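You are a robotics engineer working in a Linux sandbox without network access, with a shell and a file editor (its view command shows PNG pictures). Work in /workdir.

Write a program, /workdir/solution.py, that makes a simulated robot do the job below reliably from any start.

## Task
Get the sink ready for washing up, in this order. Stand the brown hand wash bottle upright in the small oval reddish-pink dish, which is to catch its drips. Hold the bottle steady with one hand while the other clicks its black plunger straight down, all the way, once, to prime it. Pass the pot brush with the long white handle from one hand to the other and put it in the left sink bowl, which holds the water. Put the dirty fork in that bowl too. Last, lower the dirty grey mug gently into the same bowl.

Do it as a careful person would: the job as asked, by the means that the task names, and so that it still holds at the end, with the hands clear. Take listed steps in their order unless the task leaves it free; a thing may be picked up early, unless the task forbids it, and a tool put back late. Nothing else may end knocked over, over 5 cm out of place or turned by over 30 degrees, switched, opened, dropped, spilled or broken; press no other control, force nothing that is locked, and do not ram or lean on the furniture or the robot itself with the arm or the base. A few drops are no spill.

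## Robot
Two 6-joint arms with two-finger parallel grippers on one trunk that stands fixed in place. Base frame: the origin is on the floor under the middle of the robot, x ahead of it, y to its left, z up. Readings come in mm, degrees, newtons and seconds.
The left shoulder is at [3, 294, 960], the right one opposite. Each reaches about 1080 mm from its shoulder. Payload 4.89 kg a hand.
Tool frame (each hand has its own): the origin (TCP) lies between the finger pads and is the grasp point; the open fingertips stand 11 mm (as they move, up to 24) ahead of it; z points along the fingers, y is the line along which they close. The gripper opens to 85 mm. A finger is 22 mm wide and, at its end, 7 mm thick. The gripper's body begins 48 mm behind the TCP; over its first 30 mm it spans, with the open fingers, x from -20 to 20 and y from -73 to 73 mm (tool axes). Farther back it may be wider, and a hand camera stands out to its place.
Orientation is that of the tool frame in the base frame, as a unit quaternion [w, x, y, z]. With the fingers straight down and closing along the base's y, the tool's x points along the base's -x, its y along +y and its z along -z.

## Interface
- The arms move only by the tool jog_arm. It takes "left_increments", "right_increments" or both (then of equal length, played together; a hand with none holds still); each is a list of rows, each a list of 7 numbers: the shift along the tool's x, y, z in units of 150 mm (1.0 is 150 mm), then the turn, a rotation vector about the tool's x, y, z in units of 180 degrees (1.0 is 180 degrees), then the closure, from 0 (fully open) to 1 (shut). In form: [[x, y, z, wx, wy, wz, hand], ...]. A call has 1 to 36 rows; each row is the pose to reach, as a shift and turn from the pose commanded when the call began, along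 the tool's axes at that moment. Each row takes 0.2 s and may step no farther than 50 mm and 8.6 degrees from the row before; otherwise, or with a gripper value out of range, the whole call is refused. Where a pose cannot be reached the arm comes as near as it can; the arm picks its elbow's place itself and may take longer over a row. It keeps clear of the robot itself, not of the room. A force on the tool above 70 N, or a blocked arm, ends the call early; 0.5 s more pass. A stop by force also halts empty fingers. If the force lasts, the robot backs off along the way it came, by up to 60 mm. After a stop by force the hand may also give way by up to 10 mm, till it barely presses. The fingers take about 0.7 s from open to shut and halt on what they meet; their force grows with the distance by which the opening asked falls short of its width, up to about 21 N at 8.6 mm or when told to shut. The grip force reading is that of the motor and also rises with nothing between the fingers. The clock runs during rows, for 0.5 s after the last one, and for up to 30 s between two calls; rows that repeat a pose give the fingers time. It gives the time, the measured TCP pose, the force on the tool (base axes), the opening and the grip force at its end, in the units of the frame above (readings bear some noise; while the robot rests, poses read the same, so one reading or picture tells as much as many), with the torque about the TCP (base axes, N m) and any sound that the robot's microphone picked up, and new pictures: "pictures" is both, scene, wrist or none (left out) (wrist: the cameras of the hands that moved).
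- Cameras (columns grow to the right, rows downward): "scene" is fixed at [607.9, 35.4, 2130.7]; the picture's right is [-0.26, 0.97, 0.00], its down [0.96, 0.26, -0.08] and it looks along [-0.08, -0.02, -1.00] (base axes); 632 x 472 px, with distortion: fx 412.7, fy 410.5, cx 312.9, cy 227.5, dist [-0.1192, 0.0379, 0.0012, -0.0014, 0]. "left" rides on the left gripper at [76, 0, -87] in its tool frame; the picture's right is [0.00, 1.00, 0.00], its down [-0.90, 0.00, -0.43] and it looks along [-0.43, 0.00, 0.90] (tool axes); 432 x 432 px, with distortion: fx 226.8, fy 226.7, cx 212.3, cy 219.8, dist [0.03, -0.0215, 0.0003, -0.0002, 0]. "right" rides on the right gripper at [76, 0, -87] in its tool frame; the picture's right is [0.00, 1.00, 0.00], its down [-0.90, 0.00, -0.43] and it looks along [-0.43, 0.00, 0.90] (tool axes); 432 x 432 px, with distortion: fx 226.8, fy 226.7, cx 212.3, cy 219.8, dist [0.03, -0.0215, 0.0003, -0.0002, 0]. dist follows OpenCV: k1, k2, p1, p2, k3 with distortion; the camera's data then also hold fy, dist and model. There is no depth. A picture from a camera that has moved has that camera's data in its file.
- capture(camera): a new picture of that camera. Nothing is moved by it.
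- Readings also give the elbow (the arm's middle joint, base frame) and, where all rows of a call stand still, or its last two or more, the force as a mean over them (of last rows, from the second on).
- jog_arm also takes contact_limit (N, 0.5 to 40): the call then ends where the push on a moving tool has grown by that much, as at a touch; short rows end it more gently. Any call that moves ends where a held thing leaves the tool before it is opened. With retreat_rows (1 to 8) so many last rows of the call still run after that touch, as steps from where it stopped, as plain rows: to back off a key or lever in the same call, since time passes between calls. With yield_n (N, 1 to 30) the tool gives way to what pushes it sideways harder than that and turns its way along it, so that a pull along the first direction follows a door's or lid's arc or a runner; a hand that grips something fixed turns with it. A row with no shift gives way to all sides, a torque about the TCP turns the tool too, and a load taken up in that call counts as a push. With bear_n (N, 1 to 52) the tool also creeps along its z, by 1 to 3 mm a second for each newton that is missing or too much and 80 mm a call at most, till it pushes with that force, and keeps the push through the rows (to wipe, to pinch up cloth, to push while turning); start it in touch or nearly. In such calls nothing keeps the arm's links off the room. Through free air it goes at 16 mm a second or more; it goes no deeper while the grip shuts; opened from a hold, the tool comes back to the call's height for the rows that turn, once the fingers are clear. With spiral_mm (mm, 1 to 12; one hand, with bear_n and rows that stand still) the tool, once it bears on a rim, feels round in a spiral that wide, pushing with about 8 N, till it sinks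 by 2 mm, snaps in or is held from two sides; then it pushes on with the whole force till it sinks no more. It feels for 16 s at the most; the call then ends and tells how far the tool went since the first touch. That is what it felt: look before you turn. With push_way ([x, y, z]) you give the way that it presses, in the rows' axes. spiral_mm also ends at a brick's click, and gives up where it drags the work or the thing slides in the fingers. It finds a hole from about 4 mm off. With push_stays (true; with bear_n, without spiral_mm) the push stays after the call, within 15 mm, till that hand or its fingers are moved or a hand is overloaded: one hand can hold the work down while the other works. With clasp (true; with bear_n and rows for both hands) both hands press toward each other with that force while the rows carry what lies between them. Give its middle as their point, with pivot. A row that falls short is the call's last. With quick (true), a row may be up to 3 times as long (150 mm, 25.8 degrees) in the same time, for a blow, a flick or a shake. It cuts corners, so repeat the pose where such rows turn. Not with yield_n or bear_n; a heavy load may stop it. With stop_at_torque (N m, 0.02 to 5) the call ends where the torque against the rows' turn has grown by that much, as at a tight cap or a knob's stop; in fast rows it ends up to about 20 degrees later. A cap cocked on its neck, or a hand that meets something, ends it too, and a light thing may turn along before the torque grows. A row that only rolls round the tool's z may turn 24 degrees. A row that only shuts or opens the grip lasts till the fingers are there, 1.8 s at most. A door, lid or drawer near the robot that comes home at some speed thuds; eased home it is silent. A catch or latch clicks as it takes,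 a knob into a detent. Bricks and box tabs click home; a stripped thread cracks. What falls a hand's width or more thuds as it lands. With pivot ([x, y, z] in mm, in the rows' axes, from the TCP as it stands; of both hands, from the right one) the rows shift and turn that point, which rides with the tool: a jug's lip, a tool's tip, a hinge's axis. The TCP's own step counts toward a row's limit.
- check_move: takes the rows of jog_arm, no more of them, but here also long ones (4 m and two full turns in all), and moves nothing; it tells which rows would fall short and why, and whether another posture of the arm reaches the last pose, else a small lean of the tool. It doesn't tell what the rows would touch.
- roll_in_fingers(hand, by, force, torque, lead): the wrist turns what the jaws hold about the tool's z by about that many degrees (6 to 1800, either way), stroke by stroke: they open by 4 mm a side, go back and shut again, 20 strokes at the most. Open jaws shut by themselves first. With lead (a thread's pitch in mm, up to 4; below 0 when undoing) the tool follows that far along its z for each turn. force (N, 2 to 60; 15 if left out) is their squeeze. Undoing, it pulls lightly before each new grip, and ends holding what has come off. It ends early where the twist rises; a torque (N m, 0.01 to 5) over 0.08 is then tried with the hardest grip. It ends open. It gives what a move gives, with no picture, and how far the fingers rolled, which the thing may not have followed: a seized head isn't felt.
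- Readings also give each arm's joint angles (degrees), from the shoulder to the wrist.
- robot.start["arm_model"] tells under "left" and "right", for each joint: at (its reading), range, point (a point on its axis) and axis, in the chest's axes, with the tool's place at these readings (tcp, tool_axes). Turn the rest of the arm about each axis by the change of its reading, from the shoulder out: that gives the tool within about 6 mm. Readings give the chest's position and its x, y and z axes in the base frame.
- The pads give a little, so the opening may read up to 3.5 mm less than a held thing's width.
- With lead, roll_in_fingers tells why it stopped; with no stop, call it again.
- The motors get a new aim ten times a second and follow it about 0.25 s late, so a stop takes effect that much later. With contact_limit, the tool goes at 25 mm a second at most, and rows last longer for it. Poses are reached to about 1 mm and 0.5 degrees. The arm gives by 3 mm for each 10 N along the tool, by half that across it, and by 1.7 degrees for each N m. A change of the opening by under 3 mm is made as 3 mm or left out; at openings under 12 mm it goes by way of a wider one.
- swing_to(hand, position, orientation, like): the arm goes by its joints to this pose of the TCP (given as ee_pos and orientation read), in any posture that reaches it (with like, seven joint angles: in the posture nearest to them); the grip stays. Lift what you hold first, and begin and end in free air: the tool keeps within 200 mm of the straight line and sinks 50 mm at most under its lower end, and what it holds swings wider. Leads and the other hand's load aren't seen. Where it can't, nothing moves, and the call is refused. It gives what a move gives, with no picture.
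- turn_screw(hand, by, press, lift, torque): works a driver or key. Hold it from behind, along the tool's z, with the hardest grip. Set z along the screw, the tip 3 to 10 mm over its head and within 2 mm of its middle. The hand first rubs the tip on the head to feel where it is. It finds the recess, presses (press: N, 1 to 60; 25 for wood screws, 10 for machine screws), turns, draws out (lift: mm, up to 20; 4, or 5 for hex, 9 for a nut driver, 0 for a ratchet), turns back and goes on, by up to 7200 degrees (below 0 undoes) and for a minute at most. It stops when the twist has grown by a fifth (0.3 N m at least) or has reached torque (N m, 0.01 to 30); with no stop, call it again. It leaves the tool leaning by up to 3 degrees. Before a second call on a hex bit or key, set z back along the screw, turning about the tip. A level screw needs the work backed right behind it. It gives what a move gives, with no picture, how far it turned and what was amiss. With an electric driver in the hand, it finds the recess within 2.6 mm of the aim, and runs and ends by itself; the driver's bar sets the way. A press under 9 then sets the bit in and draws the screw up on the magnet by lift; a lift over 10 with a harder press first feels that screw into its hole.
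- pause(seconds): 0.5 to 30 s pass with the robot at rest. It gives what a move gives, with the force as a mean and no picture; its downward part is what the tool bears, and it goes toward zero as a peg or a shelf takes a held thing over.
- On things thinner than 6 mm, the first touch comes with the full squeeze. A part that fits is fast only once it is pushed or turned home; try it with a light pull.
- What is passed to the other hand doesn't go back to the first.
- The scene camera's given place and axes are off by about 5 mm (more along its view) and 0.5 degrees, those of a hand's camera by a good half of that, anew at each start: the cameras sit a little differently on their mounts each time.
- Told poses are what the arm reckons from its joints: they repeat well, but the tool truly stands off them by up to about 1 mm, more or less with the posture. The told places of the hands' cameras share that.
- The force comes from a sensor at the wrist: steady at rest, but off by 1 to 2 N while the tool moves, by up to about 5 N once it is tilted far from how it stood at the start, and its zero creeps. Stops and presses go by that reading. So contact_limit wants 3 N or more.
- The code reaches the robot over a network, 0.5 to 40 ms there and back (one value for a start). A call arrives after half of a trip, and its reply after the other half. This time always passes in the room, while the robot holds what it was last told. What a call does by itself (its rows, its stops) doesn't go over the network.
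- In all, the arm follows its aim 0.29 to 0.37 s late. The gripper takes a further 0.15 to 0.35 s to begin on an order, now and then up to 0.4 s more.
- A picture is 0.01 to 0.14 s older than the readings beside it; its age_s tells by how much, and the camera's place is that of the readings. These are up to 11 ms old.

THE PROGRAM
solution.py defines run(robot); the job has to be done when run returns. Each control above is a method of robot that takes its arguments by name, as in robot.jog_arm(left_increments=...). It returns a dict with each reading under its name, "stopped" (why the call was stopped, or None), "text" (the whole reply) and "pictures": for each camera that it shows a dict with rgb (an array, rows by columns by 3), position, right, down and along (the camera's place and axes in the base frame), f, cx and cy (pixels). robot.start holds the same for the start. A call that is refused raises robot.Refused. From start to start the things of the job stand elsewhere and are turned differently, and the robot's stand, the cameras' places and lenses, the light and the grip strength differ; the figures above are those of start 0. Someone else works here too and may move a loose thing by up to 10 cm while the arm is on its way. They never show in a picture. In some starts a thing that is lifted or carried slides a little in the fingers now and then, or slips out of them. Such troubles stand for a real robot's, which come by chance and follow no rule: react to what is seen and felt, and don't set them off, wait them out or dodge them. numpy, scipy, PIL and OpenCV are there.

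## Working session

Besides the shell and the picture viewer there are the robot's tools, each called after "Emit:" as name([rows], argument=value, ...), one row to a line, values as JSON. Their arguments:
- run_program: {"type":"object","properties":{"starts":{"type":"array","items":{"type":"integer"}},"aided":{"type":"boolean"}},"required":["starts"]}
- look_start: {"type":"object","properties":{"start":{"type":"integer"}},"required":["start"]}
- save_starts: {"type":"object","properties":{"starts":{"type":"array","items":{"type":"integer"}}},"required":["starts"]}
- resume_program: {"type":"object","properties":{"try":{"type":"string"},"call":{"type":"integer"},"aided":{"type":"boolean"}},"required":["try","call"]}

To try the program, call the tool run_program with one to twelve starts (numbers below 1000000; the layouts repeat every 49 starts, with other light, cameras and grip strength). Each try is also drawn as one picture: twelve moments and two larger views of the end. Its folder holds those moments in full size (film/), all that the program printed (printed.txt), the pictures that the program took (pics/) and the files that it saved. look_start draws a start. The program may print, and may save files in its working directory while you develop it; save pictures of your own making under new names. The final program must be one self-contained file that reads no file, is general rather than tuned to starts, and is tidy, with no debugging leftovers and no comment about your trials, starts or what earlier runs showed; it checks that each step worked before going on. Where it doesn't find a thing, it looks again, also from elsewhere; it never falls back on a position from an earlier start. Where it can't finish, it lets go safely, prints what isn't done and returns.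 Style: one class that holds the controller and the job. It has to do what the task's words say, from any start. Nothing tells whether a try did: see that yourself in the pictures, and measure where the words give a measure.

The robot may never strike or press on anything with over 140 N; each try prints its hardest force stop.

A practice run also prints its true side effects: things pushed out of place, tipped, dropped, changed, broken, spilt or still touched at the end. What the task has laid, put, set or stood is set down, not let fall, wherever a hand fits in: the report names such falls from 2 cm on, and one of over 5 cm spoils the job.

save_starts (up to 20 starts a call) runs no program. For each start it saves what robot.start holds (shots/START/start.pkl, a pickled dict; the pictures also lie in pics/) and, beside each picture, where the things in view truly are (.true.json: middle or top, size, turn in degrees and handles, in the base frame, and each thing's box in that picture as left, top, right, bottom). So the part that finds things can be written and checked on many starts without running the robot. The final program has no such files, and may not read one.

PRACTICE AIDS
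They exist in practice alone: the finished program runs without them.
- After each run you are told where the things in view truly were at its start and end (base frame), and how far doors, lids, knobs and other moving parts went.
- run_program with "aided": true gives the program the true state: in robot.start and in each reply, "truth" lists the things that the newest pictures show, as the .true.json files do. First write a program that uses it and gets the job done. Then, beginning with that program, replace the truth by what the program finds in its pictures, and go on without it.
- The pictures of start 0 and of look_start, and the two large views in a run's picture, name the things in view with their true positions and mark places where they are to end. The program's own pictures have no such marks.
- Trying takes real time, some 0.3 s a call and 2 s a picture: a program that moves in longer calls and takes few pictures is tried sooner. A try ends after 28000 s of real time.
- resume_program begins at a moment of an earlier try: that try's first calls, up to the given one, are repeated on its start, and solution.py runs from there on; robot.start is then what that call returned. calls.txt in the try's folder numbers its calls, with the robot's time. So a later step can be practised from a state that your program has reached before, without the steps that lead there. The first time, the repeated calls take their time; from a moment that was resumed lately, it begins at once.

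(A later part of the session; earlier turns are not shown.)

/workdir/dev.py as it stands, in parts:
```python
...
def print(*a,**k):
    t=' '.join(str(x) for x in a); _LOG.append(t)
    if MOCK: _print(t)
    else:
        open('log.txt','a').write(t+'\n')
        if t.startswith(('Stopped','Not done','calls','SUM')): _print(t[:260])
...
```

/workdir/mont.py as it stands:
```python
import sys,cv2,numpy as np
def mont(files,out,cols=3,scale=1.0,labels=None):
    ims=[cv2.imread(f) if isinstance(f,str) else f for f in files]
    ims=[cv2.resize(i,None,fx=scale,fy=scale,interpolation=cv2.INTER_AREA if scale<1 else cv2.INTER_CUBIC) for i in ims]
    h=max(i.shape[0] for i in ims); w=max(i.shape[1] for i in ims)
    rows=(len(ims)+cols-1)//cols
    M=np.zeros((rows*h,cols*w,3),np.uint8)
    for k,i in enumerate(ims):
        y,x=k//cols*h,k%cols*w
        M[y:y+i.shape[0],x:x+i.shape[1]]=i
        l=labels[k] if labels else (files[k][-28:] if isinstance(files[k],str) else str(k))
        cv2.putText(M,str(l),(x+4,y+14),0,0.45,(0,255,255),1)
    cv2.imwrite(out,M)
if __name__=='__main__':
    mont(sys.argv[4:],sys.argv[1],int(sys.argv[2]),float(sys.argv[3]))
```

Emit:
run_program(starts=[174,183,186,187,188,189,190,191,192,194,195,196])

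```text
start 174: the program ran to its end; ended at 385 s after 144 calls; force stops 0; side effects: none; picture: runs/061_start174/film.png
truly, at the start (base frame, mm): hand wash bottle middle [954.0, 29.0, 1007.0], turned 48.0 degrees; trinket dish middle [444.0, 205.0, 919.0], turned 20.0 degrees; black hand wash pump middle [956.0, 27.0, 1122.0], slid to -0.0 (shut 0.0, open 12.0); pot brush middle [689.0, -622.0, 770.0], turned 12.0 degrees; left sink bowl top [688.0, -145.0, 751.0], turned -90.0 degrees; dirty fork middle [392.0, -491.0, 921.0], turned -68.0 degrees; dirty mug middle [413.0, 391.0, 957.0], turned 84.0 degrees
truly, at the end (base frame, mm): hand wash bottle middle [441.0, 210.0, 1007.0], turned 101.0 degrees; trinket dish middle [443.0, 205.0, 919.0], turned 20.0 degrees; black hand wash pump middle [443.0, 211.0, 1122.0], slid to -0.0 (shut 0.0, open 12.0); pot brush middle [680.0, -94.0, 804.0], turned 33.0 degrees; left sink bowl top [688.0, -145.0, 751.0], turned -90.0 degrees; dirty mug middle [637.0, -226.0, 798.0], turned 15.0 degrees; big plastic cup middle [426.0, -978.0, 1052.0], turned -45.0 degrees; big plastic cup middle [426.0, -978.0, 1032.0], turned -113.0 degrees; big plastic cup middle [426.0, -978.0, 1012.0], turned -90.0 degrees
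truly, parts that move: black hand wash pump slides from 0 (shut) to 12 (open) mm: -0 at the start, -0 to 12 on the way, -0 at the end; utensil drawer slides from 0 (shut) to 400 (open) mm: 0 at the start, 0 to 0 on the way, 0 at the end; grey hand soap pump slides from 0 (shut) to 12 (open) mm: -0 at the start, -0 to -0 on the way, -0 at the end; pull-down spray head slides from 0 (shut) to 60 (open) mm: -0 at the start, -0 to -0 on the way, -0 at the end; tap spout turns from 0 (shut) to -75 (open) degrees: 0 at the start, 0 to 0 on the way, 0 at the end; soap dispenser pump slides from 0 (shut) to 14 (open) mm: -0 at the start, -0 to -0 on the way, -0 at the end; tap lever turns from 0 (shut) to 40 (open) degrees: 0 at the start, 0 to 0 on the way, 0 at the end; tap heat collar turns from 0 (shut) to 60 (open) degrees: 0 at the start, 0 to 0 on the way, 0 at the end
Done: stand the bottle in the dish
Done: prime the pump
Done: pass the brush into the left bowl
Done: put the fork into the left bowl
Done: lower the mug into the left bowl
Done: see that the bottle still stands in the dish

start 183: the program ran to its end; ended at 397 s after 146 calls; force stops 0; side effects: none; picture: runs/061_start183/film.png
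truly, at the start (base frame, mm): hand wash bottle middle [918.0, -120.0, 1007.0], turned -54.0 degrees; trinket dish middle [395.0, 5.0, 919.0], turned 134.0 degrees; black hand wash pump middle [916.0, -122.0, 1122.0], slid to -0.0 (shut 0.0, open 12.0); pot brush middle [639.0, -772.0, 770.0], turned 12.0 degrees; left sink bowl top [638.0, -295.0, 751.0], turned -90.0 degrees; dirty fork middle [366.0, -446.0, 921.0], turned 93.0 degrees; dirty mug middle [551.0, 396.0, 957.0], turned 2.0 degrees
truly, at the end (base frame, mm): hand wash bottle middle [393.0, 2.0, 1007.0], turned -52.0 degrees; trinket dish middle [395.0, 5.0, 919.0], turned 134.0 degrees; black hand wash pump middle [391.0, 0.0, 1122.0], slid to -0.0 (shut 0.0, open 12.0); pot brush middle [647.0, -184.0, 804.0], turned -24.0 degrees; left sink bowl top [638.0, -295.0, 751.0], turned -90.0 degrees; dirty mug middle [545.0, -216.0, 798.0], turned 117.0 degrees; pull-down spray head middle [680.0, -653.0, 1108.0], slid to -0.0 (shut 0.0, open 60.0)
truly, parts that move: black hand wash pump slides from 0 (shut) to 12 (open) mm: -0 at the start, -0 to 12 on the way, -0 at the end; pull-down spray head slides from 0 (shut) to 60 (open) mm: -0 at the start, -0 to -0 on the way, -0 at the end; utensil drawer slides from 0 (shut) to 400 (open) mm: 0 at the start, 0 to 0 on the way, 0 at the end; grey hand soap pump slides from 0 (shut) to 12 (open) mm: -0 at the start, -0 to -0 on the way, -0 at the end; tap spout turns from 0 (shut) to -75 (open) degrees: 0 at the start, 0 to 0 on the way, 0 at the end; tap heat collar turns from 0 (shut) to 60 (open) degrees: 0 at the start, 0 to 0 on the way, 0 at the end; soap dispenser pump slides from 0 (shut) to 14 (open) mm: -0 at the start, -0 to -0 on the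 way, -0 at the end
Done: stand the bottle in the dish
Done: prime the pump
Done: pass the brush into the left bowl
Done: put the fork into the left bowl
Done: lower the mug into the left bowl
Done: see that the bottle still stands in the dish

start 186: the program ran to its end; ended at 376 s after 146 calls; force stops 0; side effects: none; picture: runs/061_start186/film.png
truly, at the start (base frame, mm): hand wash bottle middle [911.0, 102.0, 1007.0], turned 98.0 degrees; trinket dish middle [405.0, 227.0, 919.0], turned 174.0 degrees; black hand wash pump middle [914.0, 102.0, 1122.0], slid to -0.0 (shut 0.0, open 12.0); pot brush middle [689.0, -572.0, 770.0], turned 12.0 degrees; left sink bowl top [688.0, -95.0, 751.0], turned -90.0 degrees; dirty fork middle [401.0, -370.0, 921.0], turned -68.0 degrees; dirty mug middle [456.0, 377.0, 957.0], turned -63.0 degrees
truly, at the end (base frame, mm): hand wash bottle middle [405.0, 227.0, 1007.0], turned 146.0 degrees; trinket dish middle [405.0, 227.0, 919.0], turned 174.0 degrees; black hand wash pump middle [406.0, 230.0, 1122.0], slid to -0.0 (shut 0.0, open 12.0); pot brush middle [702.0, -48.0, 804.0], turned 49.0 degrees; left sink bowl top [688.0, -95.0, 751.0], turned -90.0 degrees; dirty mug middle [636.0, -188.0, 798.0], turned -17.0 degrees; vinegar jug cap middle [576.0, -919.0, 1219.0], turned -89.0 degrees; big plastic cup middle [426.0, -928.0, 1052.0], turned -45.0 degrees; big plastic cup middle [426.0, -928.0, 1032.0], turned -113.0 degrees; big plastic cup middle [426.0, -928.0, 1012.0], turned -90.0 degrees; cleaning vinegar jug middle [572.0, -941.0, 1067.0], turned -89.0 degrees
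truly, parts that move: black hand wash pump slides from 0 (shut) to 12 (open) mm: -0 at the start, -0 to 12 on the way, -0 at the end; utensil drawer slides from 0 (shut) to 400 (open) mm: 0 at the start, 0 to 0 on the way, 0 at the end; grey hand soap pump slides from 0 (shut) to 12 (open) mm: -0 at the start, -0 to -0 on the way, -0 at the end; pull-down spray head slides from 0 (shut) to 60 (open) mm: -0 at the start, -0 to -0 on the way, -0 at the end; tap spout turns from 0 (shut) to -75 (open) degrees: 0 at the start, 0 to 0 on the way, 0 at the end; soap dispenser pump slides from 0 (shut) to 14 (open) mm: -0 at the start, -0 to -0 on the way, -0 at the end; tap heat collar turns from 0 (shut) to 60 (open) degrees: 0 at the start, 0 to 0 on the way, 0 at the end; tap lever turns from 0 (shut) to 40 (open) degrees: 0 at the start, 0 to 0 on the way, 0 at the end
Done: stand the bottle in the dish
Done: prime the pump
Done: pass the brush into the left bowl
Done: put the fork into the left bowl
Done: lower the mug into the left bowl
Done: see that the bottle still stands in the dish

start 187: the program ran to its end; ended at 393 s after 147 calls; force stops 0; side effects: none; picture: runs/061_start187/film.png
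truly, at the start (base frame, mm): hand wash bottle middle [941.0, 88.0, 1007.0], turned -63.0 degrees; trinket dish middle [408.0, 289.0, 919.0], turned 159.0 degrees; black hand wash pump middle [939.0, 87.0, 1122.0], slid to -0.0 (shut 0.0, open 12.0); pot brush middle [689.0, -572.0, 770.0], turned 12.0 degrees; left sink bowl top [688.0, -95.0, 751.0], turned -90.0 degrees; dirty fork middle [390.0, -331.0, 921.0], turned 76.0 degrees; dirty mug middle [495.0, 623.0, 957.0], turned 75.0 degrees
truly, at the end (base frame, mm): hand wash bottle middle [407.0, 298.0, 1007.0], turned -41.0 degrees; trinket dish middle [407.0, 292.0, 919.0], turned 157.0 degrees; black hand wash pump middle [406.0, 296.0, 1122.0], slid to -0.0 (shut 0.0, open 12.0); pot brush middle [703.0, -24.0, 804.0], turned 33.0 degrees; left sink bowl top [688.0, -95.0, 751.0], turned -90.0 degrees; dirty mug middle [613.0, -168.0, 798.0], turned 123.0 degrees; big plastic cup middle [426.0, -928.0, 1052.0], turned -45.0 degrees; big plastic cup middle [426.0, -928.0, 1032.0], turned -113.0 degrees; big plastic cup middle [426.0, -928.0, 1012.0], turned -90.0 degrees; cleaning vinegar jug middle [572.0, -941.0, 1067.0], turned -89.0 degrees
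truly, parts that move: black hand wash pump slides from 0 (shut) to 12 (open) mm: -0 at the start, -0 to 12 on the way, -0 at the end; utensil drawer slides from 0 (shut) to 400 (open) mm: 0 at the start, 0 to 0 on the way, 0 at the end; grey hand soap pump slides from 0 (shut) to 12 (open) mm: -0 at the start, -0 to -0 on the way, -0 at the end; pull-down spray head slides from 0 (shut) to 60 (open) mm: -0 at the start, -0 to -0 on the way, -0 at the end; tap spout turns from 0 (shut) to -75 (open) degrees: 0 at the start, 0 to 0 on the way, 0 at the end; tap lever turns from 0 (shut) to 40 (open) degrees: 0 at the start, 0 to 0 on the way, 0 at the end; tap heat collar turns from 0 (shut) to 60 (open) degrees: 0 at the start, 0 to 0 on the way, 0 at the end; soap dispenser pump slides from 0 (shut) to 14 (open) mm: -0 at the start, -0 to -0 on the way, -0 at the end
Done: stand the bottle in the dish
Done: prime the pump
Done: pass the brush into the left bowl
Done: put the fork into the left bowl
Done: lower the mug into the left bowl
Done: see that the bottle still stands in the dish

start 188: the program ran to its end; ended at 374 s after 145 calls; force stops 0; side effects: none; picture: runs/061_start188/film.png
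truly, at the start (base frame, mm): hand wash bottle middle [910.0, 53.0, 1007.0], turned -57.0 degrees; trinket dish middle [379.0, 322.0, 919.0], turned -177.0 degrees; black hand wash pump middle [908.0, 51.0, 1122.0], slid to -0.0 (shut 0.0, open 12.0); pot brush middle [639.0, -622.0, 770.0], turned 12.0 degrees; left sink bowl top [638.0, -145.0, 751.0], turned -90.0 degrees; dirty fork middle [368.0, -540.0, 921.0], turned -83.0 degrees; dirty mug middle [369.0, 460.0, 957.0], turned -127.0 degrees
truly, at the end (base frame, mm): hand wash bottle middle [381.0, 324.0, 1007.0], turned -9.0 degrees; trinket dish middle [379.0, 322.0, 919.0], turned -176.0 degrees; black hand wash pump middle [381.0, 322.0, 1122.0], slid to -0.0 (shut 0.0, open 12.0); pot brush middle [629.0, -98.0, 804.0], turned 34.0 degrees; left sink bowl top [638.0, -145.0, 751.0], turned -90.0 degrees; dirty mug middle [584.0, -239.0, 798.0], turned -30.0 degrees; vinegar jug cap middle [526.0, -969.0, 1219.0], turned -89.0 degrees; pull-down spray head middle [680.0, -503.0, 1108.0], slid to -0.0 (shut 0.0, open 60.0); big plastic cup middle [376.0, -978.0, 1052.0], turned -45.0 degrees; big plastic cup middle [376.0, -978.0, 1032.0], turned -113.0 degrees; big plastic cup middle [376.0, -978.0, 1012.0], turned -90.0 degrees
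truly, parts that move: black hand wash pump slides from 0 (shut) to 12 (open) mm: -0 at the start, -0 to 12 on the way, -0 at the end; pull-down spray head slides from 0 (shut) to 60 (open) mm: -0 at the start, -0 to -0 on the way, -0 at the end; utensil drawer slides from 0 (shut) to 400 (open) mm: 0 at the start, 0 to 0 on the way, 0 at the end; grey hand soap pump slides from 0 (shut) to 12 (open) mm: -0 at the start, -0 to -0 on the way, -0 at the end; tap spout turns from 0 (shut) to -75 (open) degrees: 0 at the start, 0 to 0 on the way, 0 at the end; soap dispenser pump slides from 0 (shut) to 14 (open) mm: -0 at the start, -0 to -0 on the way, -0 at the end; tap heat collar turns from 0 (shut) to 60 (open) degrees: 0 at the start, 0 to 0 on the way, 0 at the end; tap lever turns from 0 (shut) to 40 (open) degrees: 0 at the start, 0 to 0 on the way, 0 at the end
Done: stand the bottle in the dish
Done: prime the pump
Done: pass the brush into the left bowl
Done: put the fork into the left bowl
Done: lower the mug into the left bowl
Done: see that the bottle still stands in the dish

start 189: the program ran to its end; ended at 400 s after 151 calls; force stops 0; side effects: none; picture: runs/061_start189/film.png
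truly, at the start (base frame, mm): hand wash bottle middle [959.0, 151.0, 1007.0], turned 44.0 degrees; trinket dish middle [420.0, 357.0, 919.0], turned 105.0 degrees; black hand wash pump middle [961.0, 149.0, 1122.0], slid to -0.0 (shut 0.0, open 12.0); pot brush middle [689.0, -522.0, 770.0], turned 12.0 degrees; left sink bowl top [688.0, -45.0, 751.0], turned -90.0 degrees; dirty fork middle [388.0, -295.0, 921.0], turned -86.0 degrees; dirty mug middle [492.0, 684.0, 957.0], turned 178.0 degrees
truly, at the end (base frame, mm): hand wash bottle middle [418.0, 354.0, 1007.0], turned 97.0 degrees; trinket dish middle [420.0, 357.0, 919.0], turned 105.0 degrees; black hand wash pump middle [420.0, 355.0, 1122.0], slid to -0.0 (shut 0.0, open 12.0); pot brush middle [703.0, 27.0, 804.0], turned 35.0 degrees; left sink bowl top [688.0, -45.0, 751.0], turned -90.0 degrees; dirty mug middle [610.0, -127.0, 798.0], turned -131.0 degrees; vinegar jug cap middle [576.0, -869.0, 1219.0], turned -89.0 degrees; big plastic cup middle [426.0, -878.0, 1052.0], turned -45.0 degrees; big plastic cup middle [426.0, -878.0, 1032.0], turned -113.0 degrees; big plastic cup middle [426.0, -878.0, 1012.0], turned -90.0 degrees; cleaning vinegar jug middle [572.0, -891.0, 1067.0], turned -89.0 degrees
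truly, parts that move: black hand wash pump slides from 0 (shut) to 12 (open) mm: -0 at the start, -0 to 12 on the way, -0 at the end; utensil drawer slides from 0 (shut) to 400 (open) mm: 0 at the start, 0 to 0 on the way, 0 at the end; grey hand soap pump slides from 0 (shut) to 12 (open) mm: -0 at the start, -0 to -0 on the way, -0 at the end; pull-down spray head slides from 0 (shut) to 60 (open) mm: -0 at the start, -0 to -0 on the way, -0 at the end; tap spout turns from 0 (shut) to -75 (open) degrees: 0 at the start, 0 to 0 on the way, 0 at the end; soap dispenser pump slides from 0 (shut) to 14 (open) mm: -0 at the start, -0 to -0 on the way, -0 at the end; tap heat collar turns from 0 (shut) to 60 (open) degrees: 0 at the start, 0 to 0 on the way, 0 at the end
Done: stand the bottle in the dish
Done: prime the pump
Done: pass the brush into the left bowl
Done: put the fork into the left bowl
Done: lower the mug into the left bowl
Done: see that the bottle still stands in the dish

start 190: the program ran to its end; ended at 420 s after 159 calls; force stops 0; side effects: none; picture: runs/061_start190/film.png
truly, at the start (base frame, mm): hand wash bottle middle [856.0, 51.0, 1007.0], turned -97.0 degrees; trinket dish middle [365.0, 237.0, 919.0], turned 129.0 degrees; black hand wash pump middle [854.0, 51.0, 1122.0], slid to -0.0 (shut 0.0, open 12.0); pot brush middle [639.0, -622.0, 770.0], turned 12.0 degrees; left sink bowl top [638.0, -145.0, 751.0], turned -90.0 degrees; dirty fork middle [324.0, -332.0, 921.0], turned 83.0 degrees; dirty mug middle [360.0, 439.0, 957.0], turned 147.0 degrees
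truly, at the end (base frame, mm): hand wash bottle middle [366.0, 240.0, 1007.0], turned -87.0 degrees; trinket dish middle [365.0, 237.0, 919.0], turned 129.0 degrees; black hand wash pump middle [363.0, 240.0, 1122.0], slid to -0.0 (shut 0.0, open 12.0); pot brush middle [655.0, -97.0, 804.0], turned 49.0 degrees; left sink bowl top [638.0, -145.0, 751.0], turned -90.0 degrees; dirty mug middle [538.0, -224.0, 798.0], turned -27.0 degrees; pull-down spray head middle [680.0, -503.0, 1108.0], slid to -0.0 (shut 0.0, open 60.0); big plastic cup middle [376.0, -978.0, 1052.0], turned -45.0 degrees; big plastic cup middle [376.0, -978.0, 1032.0], turned -113.0 degrees; big plastic cup middle [376.0, -978.0, 1012.0], turned -90.0 degrees
truly, parts that move: black hand wash pump slides from 0 (shut) to 12 (open) mm: -0 at the start, -0 to 12 on the way, -0 at the end; pull-down spray head slides from 0 (shut) to 60 (open) mm: -0 at the start, -0 to -0 on the way, -0 at the end; utensil drawer slides from 0 (shut) to 400 (open) mm: 0 at the start, 0 to 0 on the way, 0 at the end; grey hand soap pump slides from 0 (shut) to 12 (open) mm: -0 at the start, -0 to -0 on the way, -0 at the end; tap spout turns from 0 (shut) to -75 (open) degrees: 0 at the start, 0 to 0 on the way, 0 at the end; tap heat collar turns from 0 (shut) to 60 (open) degrees: 0 at the start, 0 to 0 on the way, 0 at the end; soap dispenser pump slides from 0 (shut) to 14 (open) mm: -0 at the start, -0 to -0 on the way, -0 at the end; tap lever turns from 0 (shut) to 40 (open) degrees: 0 at the start, 0 to 0 on the way, 0 at the end
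Done: stand the bottle in the dish
Done: prime the pump
Done: pass the brush into the left bowl
Done: put the fork into the left bowl
Done: lower the mug into the left bowl
Done: see that the bottle still stands in the dish

start 191: the program ran to its end; ended at 342 s after 109 calls; force stops 0; side effects: amber soap tipped; picture: runs/061_start191/film.png
truly, at the start (base frame, mm): hand wash bottle middle [919.0, 101.0, 1007.0], turned 109.0 degrees; trinket dish middle [423.0, 188.0, 919.0], turned 1.0 degrees; black hand wash pump middle [921.0, 102.0, 1122.0], slid to -0.0 (shut 0.0, open 12.0); pot brush middle [689.0, -572.0, 770.0], turned 12.0 degrees; left sink bowl top [688.0, -95.0, 751.0], turned -90.0 degrees; dirty fork middle [408.0, -278.0, 921.0], turned 96.0 degrees; dirty mug middle [577.0, 588.0, 957.0], turned -81.0 degrees
truly, at the end (base frame, mm): hand wash bottle middle [561.0, -133.0, 785.0], turned 10.0 degrees; trinket dish middle [423.0, 188.0, 919.0], turned 1.0 degrees; pot brush middle [689.0, -572.0, 770.0], turned 12.0 degrees; left sink bowl top [688.0, -95.0, 751.0], turned -90.0 degrees; dirty fork middle [408.0, -278.0, 921.0], turned 96.0 degrees; dirty mug middle [577.0, 588.0, 957.0], turned -81.0 degrees; hand soap bottle middle [953.0, -19.0, 984.0], turned -63.0 degrees; grey hand soap pump middle [951.0, -20.0, 1078.0], slid to -0.0 (shut 0.0, open 12.0); tap heat collar middle [926.0, -339.0, 990.0], turned to 0.0 degrees (shut 0.0, open 60.0); cutlery holder middle [764.0, 205.0, 995.0], turned -90.0 degrees; tap lever middle [917.0, -349.0, 1041.0], turned to 0.0 degrees (shut 0.0, open 40.0); pull-down spray head middle [730.0, -453.0, 1108.0], slid to -0.0 (shut 0.0, open 60.0); cutting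 board middle [979.0, -276.0, 1046.0], turned -90.0 degrees; vinegar jug cap middle [576.0, -919.0, 1219.0], turned -89.0 degrees; big plastic cup middle [426.0, -928.0, 1052.0], turned -45.0 degrees; big plastic cup middle [426.0, -928.0, 1032.0], turned -113.0 degrees
truly, parts that move: black hand wash pump slides from 0 (shut) to 12 (open) mm: -0 at the start, -0 to -0 on the way, -0 at the end; utensil drawer slides from 0 (shut) to 400 (open) mm: 0 at the start, 0 to 0 on the way, 0 at the end; grey hand soap pump slides from 0 (shut) to 12 (open) mm: -0 at the start, -0 to -0 on the way, -0 at the end; pull-down spray head slides from 0 (shut) to 60 (open) mm: -0 at the start, -0 to -0 on the way, -0 at the end; tap spout turns from 0 (shut) to -75 (open) degrees: 0 at the start, 0 to 0 on the way, 0 at the end; tap lever turns from 0 (shut) to 40 (open) degrees: 0 at the start, 0 to 0 on the way, 0 at the end; tap heat collar turns from 0 (shut) to 60 (open) degrees: 0 at the start, 0 to 0 on the way, 0 at the end
The bottle has slipped from the right hand.
Stopped: try after try has failed.
Not done: stand the bottle in the dish; prime the pump; pass the brush into the left bowl; put the fork into the left bowl; lower the mug into the left bowl; see that the bottle still stands in the dish

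start 192: the program ran to its end; ended at 399 s after 146 calls; force stops 0; side effects: none; picture: runs/061_start192/film.png
truly, at the start (base frame, mm): hand wash bottle middle [960.0, 91.0, 1007.0], turned -85.0 degrees; trinket dish middle [410.0, 221.0, 919.0], turned -65.0 degrees; black hand wash pump middle [958.0, 91.0, 1122.0], slid to -0.0 (shut 0.0, open 12.0); pot brush middle [689.0, -572.0, 770.0], turned 12.0 degrees; left sink bowl top [688.0, -95.0, 751.0], turned -90.0 degrees; dirty fork middle [378.0, -362.0, 921.0], turned -81.0 degrees; dirty mug middle [492.0, 650.0, 957.0], turned 88.0 degrees
truly, at the end (base frame, mm): hand wash bottle middle [411.0, 220.0, 1007.0], turned -63.0 degrees; trinket dish middle [410.0, 221.0, 919.0], turned -65.0 degrees; black hand wash pump middle [409.0, 218.0, 1122.0], slid to -0.0 (shut 0.0, open 12.0); pot brush middle [683.0, -44.0, 804.0], turned 34.0 degrees; left sink bowl top [688.0, -95.0, 751.0], turned -90.0 degrees; dirty mug middle [628.0, -167.0, 798.0], turned 67.0 degrees; vinegar jug cap middle [576.0, -919.0, 1219.0], turned -89.0 degrees; big plastic cup middle [426.0, -928.0, 1052.0], turned -45.0 degrees; big plastic cup middle [426.0, -928.0, 1032.0], turned -113.0 degrees; big plastic cup middle [426.0, -928.0, 1012.0], turned -90.0 degrees; cleaning vinegar jug middle [572.0, -941.0, 1067.0], turned -89.0 degrees
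truly, parts that move: black hand wash pump slides from 0 (shut) to 12 (open) mm: -0 at the start, -0 to 12 on the way, -0 at the end; utensil drawer slides from 0 (shut) to 400 (open) mm: 0 at the start, 0 to 0 on the way, 0 at the end; grey hand soap pump slides from 0 (shut) to 12 (open) mm: -0 at the start, -0 to -0 on the way, -0 at the end; pull-down spray head slides from 0 (shut) to 60 (open) mm: -0 at the start, -0 to -0 on the way, -0 at the end; tap spout turns from 0 (shut) to -75 (open) degrees: 0 at the start, 0 to 0 on the way, 0 at the end; soap dispenser pump slides from 0 (shut) to 14 (open) mm: -0 at the start, -0 to -0 on the way, -0 at the end
Done: stand the bottle in the dish
Done: prime the pump
Done: pass the brush into the left bowl
Done: put the fork into the left bowl
Done: lower the mug into the left bowl
Done: see that the bottle still stands in the dish

start 194: the program ran to its end; ended at 405 s after 148 calls; force stops 0; side effects: none; picture: runs/061_start194/film.png
truly, at the start (base frame, mm): hand wash bottle middle [935.0, 100.0, 1007.0], turned -124.0 degrees; trinket dish middle [390.0, 315.0, 919.0], turned -91.0 degrees; black hand wash pump middle [933.0, 101.0, 1122.0], slid to -0.0 (shut 0.0, open 12.0); pot brush middle [689.0, -572.0, 770.0], turned 12.0 degrees; left sink bowl top [688.0, -95.0, 751.0], turned -90.0 degrees; dirty fork middle [408.0, -430.0, 921.0], turned -90.0 degrees; dirty mug middle [435.0, 608.0, 957.0], turned -61.0 degrees
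truly, at the end (base frame, mm): hand wash bottle middle [389.0, 307.0, 1007.0], turned -99.0 degrees; trinket dish middle [390.0, 315.0, 919.0], turned -91.0 degrees; black hand wash pump middle [387.0, 307.0, 1122.0], slid to -0.0 (shut 0.0, open 12.0); pot brush middle [709.0, -46.0, 804.0], turned 34.0 degrees; left sink bowl top [688.0, -95.0, 751.0], turned -90.0 degrees; dirty mug middle [638.0, -184.0, 798.0], turned 12.0 degrees; vinegar jug cap middle [576.0, -919.0, 1219.0], turned -89.0 degrees; big plastic cup middle [426.0, -928.0, 1052.0], turned -45.0 degrees; big plastic cup middle [426.0, -928.0, 1032.0], turned -113.0 degrees; big plastic cup middle [426.0, -928.0, 1012.0], turned -90.0 degrees; cleaning vinegar jug middle [572.0, -941.0, 1067.0], turned -89.0 degrees
truly, parts that move: black hand wash pump slides from 0 (shut) to 12 (open) mm: -0 at the start, -0 to 12 on the way, -0 at the end; utensil drawer slides from 0 (shut) to 400 (open) mm: 0 at the start, 0 to 0 on the way, 0 at the end; grey hand soap pump slides from 0 (shut) to 12 (open) mm: -0 at the start, -0 to -0 on the way, -0 at the end; pull-down spray head slides from 0 (shut) to 60 (open) mm: -0 at the start, -0 to -0 on the way, -0 at the end; tap spout turns from 0 (shut) to -75 (open) degrees: 0 at the start, 0 to 0 on the way, 0 at the end; soap dispenser pump slides from 0 (shut) to 14 (open) mm: -0 at the start, -0 to -0 on the way, -0 at the end; tap heat collar turns from 0 (shut) to 60 (open) degrees: 0 at the start, 0 to 0 on the way, 0 at the end
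Done: stand the bottle in the dish
Done: prime the pump
Done: pass the brush into the left bowl
Done: put the fork into the left bowl
Done: lower the mug into the left bowl
Done: see that the bottle still stands in the dish

start 195: the program ran to its end; ended at 385 s after 145 calls; force stops 0; side effects: none; picture: runs/061_start195/film.png
truly, at the start (base frame, mm): hand wash bottle middle [907.0, 41.0, 1007.0], turned -94.0 degrees; trinket dish middle [365.0, 339.0, 919.0], turned -156.0 degrees; black hand wash pump middle [904.0, 41.0, 1122.0], slid to -0.0 (shut 0.0, open 12.0); pot brush middle [639.0, -622.0, 770.0], turned 12.0 degrees; left sink bowl top [638.0, -145.0, 751.0], turned -90.0 degrees; dirty fork middle [335.0, -540.0, 921.0], turned 85.0 degrees; dirty mug middle [365.0, 583.0, 957.0], turned 11.0 degrees
truly, at the end (base frame, mm): hand wash bottle middle [367.0, 341.0, 1007.0], turned -21.0 degrees; trinket dish middle [365.0, 339.0, 919.0], turned -156.0 degrees; black hand wash pump middle [366.0, 339.0, 1122.0], slid to -0.0 (shut 0.0, open 12.0); pot brush middle [656.0, -91.0, 804.0], turned 34.0 degrees; left sink bowl top [638.0, -145.0, 751.0], turned -90.0 degrees; dirty mug middle [586.0, -222.0, 798.0], turned 32.0 degrees; pull-down spray head middle [680.0, -503.0, 1108.0], slid to -0.0 (shut 0.0, open 60.0); big plastic cup middle [376.0, -978.0, 1052.0], turned -45.0 degrees; big plastic cup middle [376.0, -978.0, 1032.0], turned -113.0 degrees; big plastic cup middle [376.0, -978.0, 1012.0], turned -90.0 degrees
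truly, parts that move: black hand wash pump slides from 0 (shut) to 12 (open) mm: -0 at the start, -0 to 12 on the way, -0 at the end; pull-down spray head slides from 0 (shut) to 60 (open) mm: -0 at the start, -0 to -0 on the way, -0 at the end; utensil drawer slides from 0 (shut) to 400 (open) mm: 0 at the start, 0 to 0 on the way, 0 at the end; grey hand soap pump slides from 0 (shut) to 12 (open) mm: -0 at the start, -0 to -0 on the way, -0 at the end; tap spout turns from 0 (shut) to -75 (open) degrees: 0 at the start, 0 to 0 on the way, 0 at the end; tap lever turns from 0 (shut) to 40 (open) degrees: 0 at the start, 0 to 0 on the way, 0 at the end; soap dispenser pump slides from 0 (shut) to 14 (open) mm: -0 at the start, -0 to -0 on the way, -0 at the end; tap heat collar turns from 0 (shut) to 60 (open) degrees: 0 at the start, 0 to 0 on the way, 0 at the end
Done: stand the bottle in the dish
Done: prime the pump
Done: pass the brush into the left bowl
Done: put the fork into the left bowl
Done: lower the mug into the left bowl
Done: see that the bottle still stands in the dish

start 196: the program ran to its end; ended at 367 s after 144 calls; force stops 0; side effects: none; picture: runs/061_start196/film.png
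truly, at the start (base frame, mm): hand wash bottle middle [883.0, 87.0, 1007.0], turned 45.0 degrees; trinket dish middle [349.0, 94.0, 919.0], turned -107.0 degrees; black hand wash pump middle [885.0, 85.0, 1122.0], slid to -0.0 (shut 0.0, open 12.0); pot brush middle [639.0, -572.0, 770.0], turned 12.0 degrees; left sink bowl top [638.0, -95.0, 751.0], turned -90.0 degrees; dirty fork middle [368.0, -297.0, 921.0], turned -84.0 degrees; dirty mug middle [369.0, 418.0, 957.0], turned 45.0 degrees
truly, at the end (base frame, mm): hand wash bottle middle [344.0, 97.0, 1007.0], turned 74.0 degrees; trinket dish middle [349.0, 94.0, 919.0], turned -107.0 degrees; black hand wash pump middle [347.0, 96.0, 1122.0], slid to -0.0 (shut 0.0, open 12.0); pot brush middle [637.0, 24.0, 804.0], turned -13.0 degrees; left sink bowl top [638.0, -95.0, 751.0], turned -90.0 degrees; dirty mug middle [590.0, -152.0, 797.0], turned 2.0 degrees; vinegar jug cap middle [526.0, -919.0, 1219.0], turned -89.0 degrees; big plastic cup middle [376.0, -928.0, 1052.0], turned -45.0 degrees; big plastic cup middle [376.0, -928.0, 1032.0], turned -113.0 degrees; big plastic cup middle [376.0, -928.0, 1012.0], turned -90.0 degrees; cleaning vinegar jug middle [522.0, -941.0, 1067.0], turned -89.0 degrees; pull-down spray head middle [680.0, -453.0, 1108.0], slid to -0.0 (shut 0.0, open 60.0)
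truly, parts that move: black hand wash pump slides from 0 (shut) to 12 (open) mm: -0 at the start, -0 to 12 on the way, -0 at the end; pull-down spray head slides from 0 (shut) to 60 (open) mm: -0 at the start, -0 to -0 on the way, -0 at the end; utensil drawer slides from 0 (shut) to 400 (open) mm: 0 at the start, 0 to 0 on the way, 0 at the end; grey hand soap pump slides from 0 (shut) to 12 (open) mm: -0 at the start, -0 to -0 on the way, -0 at the end; tap spout turns from 0 (shut) to -75 (open) degrees: 0 at the start, 0 to 0 on the way, 0 at the end; soap dispenser pump slides from 0 (shut) to 14 (open) mm: -0 at the start, -0 to -0 on the way, -0 at the end; tap lever turns from 0 (shut) to 40 (open) degrees: 0 at the start, 0 to 0 on the way, 0 at the end; tap heat collar turns from 0 (shut) to 60 (open) degrees: 0 at the start, 0 to 0 on the way, 0 at the end
Done: stand the bottle in the dish
Done: prime the pump
Done: pass the brush into the left bowl
Done: put the fork into the left bowl
Done: lower the mug into the left bowl
Done: see that the bottle still stands in the dish
```

View /workdir/runs/061_start191/film.png

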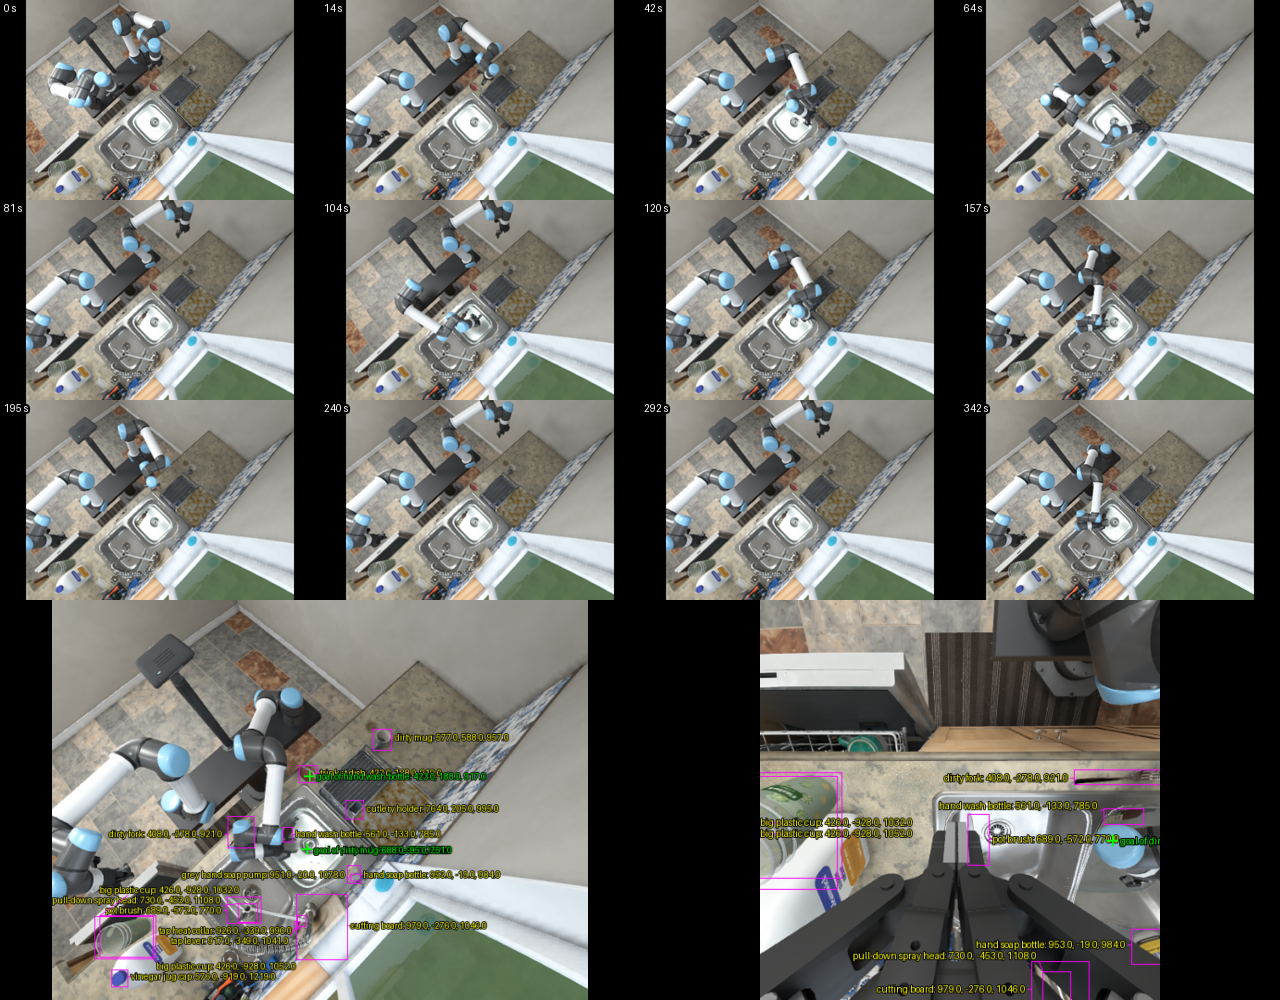

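```bash
cd /workdir; head -45 runs/061_start191/calls.txt | cut -c1-250; ls runs/061_start191/pics | head -60; cat bv.py
```

```text
1 0.4 s capture
2 0.6 s capture
3 0.7 s capture
4 6.2 s jog_arm
5 9.5 s jog_arm
6 9.5 s capture
7 13.7 s jog_arm
8 13.7 s capture
9 17.2 s jog_arm
10 17.3 s capture
11 23.0 s jog_arm
12 26.3 s jog_arm
13 26.3 s capture
14 33.2 s jog_arm
15 37.7 s jog_arm
16 37.7 s capture
17 41.6 s jog_arm
18 41.6 s capture
19 47.5 s jog_arm
20 49.1 s jog_arm
21 57.2 s jog_arm
22 57.2 s capture
23 60.7 s jog_arm
24 60.7 s capture
25 63.6 s jog_arm
26 63.7 s capture
27 65.8 s jog_arm
28 67.3 s jog_arm
29 69.1 s jog_arm
30 75.4 s jog_arm
31 81.4 s jog_arm
32 85.0 s jog_arm
33 85.1 s capture
34 91.8 s jog_arm
35 91.8 s capture
36 98.1 s jog_arm
37 104.1 s jog_arm
38 104.2 s capture
39 106.7 s jog_arm
40 106.7 s capture
41 112.3 s jog_arm
42 114.0 s jog_arm
43 119.7 s jog_arm
44 124.3 s jog_arm
45 124.3 s capture
000_left.json
000_left.png
000_right.json
000_right.png
000_scene.json
000_scene.png
001_left.json
001_left.png
002_right.json
002_right.png
003_scene.json
003_scene.png
007_left.json
007_left.png
010_left.json
010_left.png
012_left.json
012_left.png
016_right.json
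016_right.png
020_left.json
020_left.png
023_left.json
023_left.png
029_right.json
029_right.png
031_right.json
031_right.png
034_right.json
034_right.png
044_left.json
044_left.png
047_left.json
047_left.png
052_right.json
052_right.png
054_right.json
054_right.png
061_left.json
061_left.png
065_left.json
065_left.png
069_right.json
069_right.png
073_left.json
073_left.png
076_left.json
076_left.png
080_right.json
080_right.png
084_left.json
084_left.png
088_left.json
088_left.png
091_right.json
091_right.png
095_left.json
095_left.png
099_left.json
099_left.png
import sys,glob,json,os,cv2,numpy as np
from mont import mont
# first picture of the watcher at the dish, for each try
run=sys.argv[1]; ims=[];labs=[]
for d in sorted(glob.glob(f'runs/{run}_start*')):
    calls=[l.split() for l in open(d+'/calls.txt')]
    pics=sorted(f for f in os.listdir(d+'/pics') if f.endswith('.png') and not f.startswith('000'))
    caps=[i for i,c in enumerate(calls) if c[-1]=='capture']
    # first capture preceded by >=5 jogs after call 15
    k=next(j for j in range(1,len(caps)) if caps[j]>15 and caps[j]-caps[j-1]>5)
    im=cv2.imread(d+'/pics/'+pics[k])[80:400,100:320]
    ims.append(im);labs.append(d[-3:]+' '+pics[k][:-4])
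mont(ims,'v/m.png',6,1.3,labs)
```

```bash
cd /workdir && cat probe4.py; echo ------; cat probe6.py; echo -----; grep -h "" runs/054_start166/calls.txt | sed -n 20,34p
```

```text
import json, numpy as np
from scipy.spatial.transform import Rotation
def run(robot):
    r = robot.start
    def show(r, tag):
        print(tag, {k: r[k] for k in r if k.endswith(('_ee_pos','_orientation','_width','_contact_force','_moment'))}, r.get('stopped'))
        for h in ('left','right'):
            R = Rotation.from_quat(np.roll(r[h+'_orientation'], -1)).as_matrix()
            print('   ', h, 'z', R[:,2].round(2), 'y', R[:,1].round(2), 'heading', np.degrees(np.arctan2(R[1,2],R[0,2])).round(), 'dip', np.degrees(np.arcsin(-R[2,2])).round())
    show(r,'start')
    for cam in ('left','right','scene'):
        c = robot.capture(camera=cam); t = c.get('truth')
        for th in (t if isinstance(t,list) else t.get('things', [])):
            d = json.dumps(th)
            if 'hand wash' in d and cam!='scene': print('   ', cam, d[:330])
    print(r['text'])
------
import json, numpy as np
from scipy.spatial.transform import Rotation
def run(robot):
    r = robot.start
    def show(r):
        print(r['t'], {k[6:]: r[k] for k in r if k.startswith('right') and k.endswith(('_ee_pos','_width','_contact_force','_moment','_grip_force'))}, r.get('stopped'), [l for l in r['text'].split('\n') if 'heard' in l or 'stop' in l])
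        R = Rotation.from_quat(np.roll(r['right_orientation'], -1)).as_matrix()
        print('   z', R[:,2].round(2), 'x', R[:,0].round(2))
    show(r)
    for k in range(2):
        seen={}
        for cam in ('left','right','scene'):
            c = robot.capture(camera=cam); t = c.get('truth')
            for th in (t if isinstance(t,list) else t.get('things', [])):
                if 'hand wash' in th['name']: seen[th['name']]={a:th.get(a) for a in ('centre','tilt','yaw','axis')}
        print('   ',seen)
        show(robot.pause(seconds=2))
-----
20 51.3 s jog_arm
21 57.9 s jog_arm
22 57.9 s capture
23 61.4 s jog_arm
24 61.5 s capture
25 64.6 s jog_arm
26 64.6 s capture
27 66.6 s jog_arm
28 68.1 s jog_arm
29 70.0 s jog_arm
30 77.3 s jog_arm
```

```bash
cd /workdir && cat > probe7.py <<'E'
import json, numpy as np
from scipy.spatial.transform import Rotation
def run(robot):
    r = robot.start
    def show(r):
        print(r['t'], {k[6:]: r[k] for k in r if k.startswith('right') and k.endswith(('_ee_pos','_width','_contact_force','_moment','_grip_force'))}, r.get('stopped'), [l for l in r['text'].split('\n') if 'heard' in l or 'stop' in l])
        R = Rotation.from_quat(np.roll(r['right_orientation'], -1)).as_matrix()
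        print('   z', R[:,2].round(2), 'x', R[:,0].round(2), 'heading', np.degrees(np.arctan2(R[1,2],R[0,2])).round())
    show(r)
    seen={}
    for cam in ('left','right','scene'):
        c = robot.capture(camera=cam); t = c.get('truth')
        for th in (t if isinstance(t,list) else t.get('things', [])):
            if 'hand wash' in th['name']: seen[th['name']]={a:th.get(a) for a in th if a in ('centre','tilt','yaw','axis','foot_top_z','size')}
    print('   ',seen)
E
cp probe7.py solution.py
```

```text
(no output)
```

Emit:
resume_program(try="061_start191", call=29, aided=true)

```text
start 191: the program ran to its end; ended at 69 s after 3 calls; force stops 0; side effects: amber soap is still touched; picture: runs/062_start191/film.png
truly, at the start (base frame, mm): hand wash bottle middle [919.0, 101.0, 1007.0], turned 109.0 degrees; trinket dish middle [423.0, 188.0, 919.0], turned 1.0 degrees; black hand wash pump middle [921.0, 102.0, 1122.0], slid to -0.0 (shut 0.0, open 12.0); pot brush middle [689.0, -572.0, 770.0], turned 12.0 degrees; left sink bowl top [688.0, -95.0, 751.0], turned -90.0 degrees; dirty fork middle [408.0, -278.0, 921.0], turned 96.0 degrees; dirty mug middle [577.0, 588.0, 957.0], turned -81.0 degrees
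truly, at the end (base frame, mm): hand wash bottle middle [898.0, 69.0, 1015.0], turned 109.0 degrees; trinket dish middle [423.0, 188.0, 919.0], turned 1.0 degrees; black hand wash pump middle [899.0, 69.0, 1130.0], slid to -0.0 (shut 0.0, open 12.0); pot brush middle [689.0, -572.0, 770.0], turned 12.0 degrees; left sink bowl top [688.0, -95.0, 751.0], turned -90.0 degrees; dirty fork middle [408.0, -278.0, 921.0], turned 96.0 degrees; dirty mug middle [577.0, 588.0, 957.0], turned -81.0 degrees; grey hand soap pump middle [951.0, -20.0, 1078.0], slid to -0.0 (shut 0.0, open 12.0); silicone scrubber middle [1031.0, 40.0, 1163.0], turned -90.0 degrees; dish cloth middle [1035.0, 25.0, 1154.0], its own corners [[982.0, 109.0, 1150.0], [989.0, -60.0, 1151.0], [995.0, -62.0, 1157.0], [985.0, 106.0, 1157.0]], 53% lying open; hand soap bottle middle [953.0, -19.0, 984.0], turned -63.0 degrees; mixing bowl middle [911.0, 262.0, 1010.0], turned -89.0 degrees; cutlery holder middle [764.0, 205.0, 995.0], turned -90.0 degrees; baking pan middle [872.0, 295.0, 1120.0], turned -90.0 degrees; dish rack middle [755.0, 326.0, 1012.0], turned -90.0 degrees; cutting board middle [979.0, -276.0, 1046.0], turned -90.0 degrees
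truly, parts that move: black hand wash pump slides from 0 (shut) to 12 (open) mm: -0 at the start, -0 to -0 on the way, -0 at the end; utensil drawer slides from 0 (shut) to 400 (open) mm: 0 at the start, 0 to 0 on the way, 0 at the end; grey hand soap pump slides from 0 (shut) to 12 (open) mm: -0 at the start, -0 to -0 on the way, -0 at the end; pull-down spray head slides from 0 (shut) to 60 (open) mm: -0 at the start, -0 to -0 on the way, -0 at the end; tap spout turns from 0 (shut) to -75 (open) degrees: 0 at the start, 0 to 0 on the way, 0 at the end
69.1 {'ee_pos': [892.2, 62.3, 1114.8], 'contact_force': [-2.4, 1.0, -0.6], 'moment': [-0.28, 0.03, -0.38], 'width': 26.5, 'grip_force': 39.0} None []
   z [ 0.52  0.78 -0.34] x [-0.19 -0.28 -0.94] heading 56.0
    {'hand wash bottle': {'centre': [898.0, 69.0, 1015.0], 'size': [49.0, 41.0, 187.0], 'yaw': 109.0, 'tilt': 1, 'foot_top_z': [921.0, 1109.0]}, 'black hand wash pump': {'centre': [899.0, 69.0, 1130.0], 'axis': [0.01, 0.01, -1.0]}}
```

Emit:
resume_program(try="061_start191", call=30, aided=true)

```text
start 191: the program ran to its end; ended at 79 s after 3 calls; force stops 0; side effects: amber soap is still touched; picture: runs/063_start191/film.png
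truly, at the start (base frame, mm): hand wash bottle middle [919.0, 101.0, 1007.0], turned 109.0 degrees; trinket dish middle [423.0, 188.0, 919.0], turned 1.0 degrees; black hand wash pump middle [921.0, 102.0, 1122.0], slid to -0.0 (shut 0.0, open 12.0); pot brush middle [689.0, -572.0, 770.0], turned 12.0 degrees; left sink bowl top [688.0, -95.0, 751.0], turned -90.0 degrees; dirty fork middle [408.0, -278.0, 921.0], turned 96.0 degrees; dirty mug middle [577.0, 588.0, 957.0], turned -81.0 degrees
truly, at the end (base frame, mm): hand wash bottle middle [418.0, 196.0, 1060.0], turned -164.0 degrees; trinket dish middle [423.0, 188.0, 919.0], turned 1.0 degrees; black hand wash pump middle [418.0, 198.0, 1175.0], slid to -0.0 (shut 0.0, open 12.0); pot brush middle [689.0, -572.0, 770.0], turned 12.0 degrees; left sink bowl top [688.0, -95.0, 751.0], turned -90.0 degrees; dirty fork middle [408.0, -278.0, 921.0], turned 96.0 degrees; dirty mug middle [577.0, 588.0, 957.0], turned -81.0 degrees; cutlery holder middle [764.0, 205.0, 995.0], turned -90.0 degrees; dish rack middle [755.0, 326.0, 1012.0], turned -90.0 degrees; dish rack drip tray middle [755.0, 326.0, 918.0], turned -90.0 degrees
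truly, parts that move: black hand wash pump slides from 0 (shut) to 12 (open) mm: -0 at the start, -0 to -0 on the way, -0 at the end; grey hand soap pump slides from 0 (shut) to 12 (open) mm: -0 at the start, -0 to -0 on the way, -0 at the end
79.0 {'ee_pos': [424.4, 191.2, 1159.5], 'contact_force': [1.2, 0.1, -4.1], 'moment': [0.08, 0.17, 0.1], 'width': 26.5, 'grip_force': 39.0} None []
   z [-0.75  0.56 -0.34] x [ 0.28 -0.21 -0.94] heading 143.0
    {'hand wash bottle': {'centre': [418.0, 196.0, 1060.0], 'size': [49.0, 41.0, 187.0], 'yaw': -164.0, 'tilt': 1, 'foot_top_z': [966.0, 1153.0]}, 'black hand wash pump': {'centre': [418.0, 198.0, 1175.0], 'axis': [0.0, 0.01, -1.0]}}
```

Emit:
resume_program(try="054_start166", call=29, aided=true)

```text
start 166: the program ran to its end; ended at 70 s after 3 calls; force stops 0; side effects: amber soap is still touched; picture: runs/064_start166/film.png
truly, at the start (base frame, mm): hand wash bottle middle [905.0, 134.0, 1007.0], turned 110.0 degrees; trinket dish middle [389.0, 411.0, 919.0], turned -47.0 degrees; black hand wash pump middle [907.0, 135.0, 1122.0], slid to -0.0 (shut 0.0, open 12.0); pot brush middle [639.0, -522.0, 770.0], turned 12.0 degrees; left sink bowl top [638.0, -45.0, 751.0], turned -90.0 degrees; dirty fork middle [338.0, -124.0, 921.0], turned -84.0 degrees; dirty mug middle [532.0, 611.0, 957.0], turned -2.0 degrees
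truly, at the end (base frame, mm): hand wash bottle middle [864.0, 110.0, 1038.0], turned 110.0 degrees; trinket dish middle [389.0, 411.0, 919.0], turned -47.0 degrees; black hand wash pump middle [867.0, 111.0, 1153.0], slid to -0.0 (shut 0.0, open 12.0); pot brush middle [639.0, -522.0, 770.0], turned 12.0 degrees; left sink bowl top [638.0, -45.0, 751.0], turned -90.0 degrees; dirty fork middle [338.0, -124.0, 921.0], turned -84.0 degrees; dirty mug middle [532.0, 611.0, 957.0], turned -2.0 degrees; grey hand soap pump middle [901.0, 30.0, 1078.0], slid to -0.0 (shut 0.0, open 12.0); silicone scrubber middle [981.0, 90.0, 1163.0], turned -90.0 degrees; dish cloth middle [985.0, 75.0, 1154.0], its own corners [[932.0, 159.0, 1150.0], [939.0, -10.0, 1151.0], [946.0, -12.0, 1157.0], [935.0, 156.0, 1157.0]], 53% lying open; hand soap bottle middle [903.0, 31.0, 984.0], turned -63.0 degrees; mixing bowl middle [861.0, 312.0, 1010.0], turned -89.0 degrees; baking pan middle [822.0, 345.0, 1120.0], turned -90.0 degrees; cutlery holder middle [714.0, 255.0, 995.0], turned -90.0 degrees; dish rack middle [705.0, 376.0, 1012.0], turned -90.0 degrees; cutting board middle [929.0, -226.0, 1046.0], turned -90.0 degrees
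truly, parts that move: black hand wash pump slides from 0 (shut) to 12 (open) mm: -0 at the start, -0 to -0 on the way, -0 at the end; grey hand soap pump slides from 0 (shut) to 12 (open) mm: -0 at the start, -0 to -0 on the way, -0 at the end
70.0 {'ee_pos': [864.3, 111.1, 1114.8], 'contact_force': [4.2, 1.3, -2.4], 'moment': [0.01, 0.22, 0.08], 'width': 25.8, 'grip_force': 26.9} None []
   z [ 0.81  0.48 -0.34] x [-0.3  -0.17 -0.94] heading 31.0
    {'hand wash bottle': {'centre': [864.0, 110.0, 1038.0], 'size': [49.0, 41.0, 187.0], 'yaw': 110.0, 'tilt': 0, 'foot_top_z': [945.0, 1132.0]}, 'black hand wash pump': {'centre': [867.0, 111.0, 1153.0], 'axis': [0.0, 0.0, -1.0]}}
```

```bash
cd /workdir && ls runs/062_start191/pics runs/063_start191/pics | tail -30; python3 - <<'E'
import glob,cv2
from mont import mont
f=[sorted(glob.glob(f'runs/{r}/pics/*right.png'))[-1] for r in ('062_start191','063_start191','064_start166')]
f+= ['runs/061_start191/pics/034_right.png']
mont([cv2.imread(x)[60:400,60:370] for x in f],'v/m.png',4,1.2,f)
E
```

```text
runs/062_start191/pics:
040_left.json
040_left.png
041_right.json
041_right.png
042_scene.json
042_scene.png

runs/063_start191/pics:
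042_left.json
042_left.png
043_right.json
043_right.png
044_scene.json
044_scene.png
```

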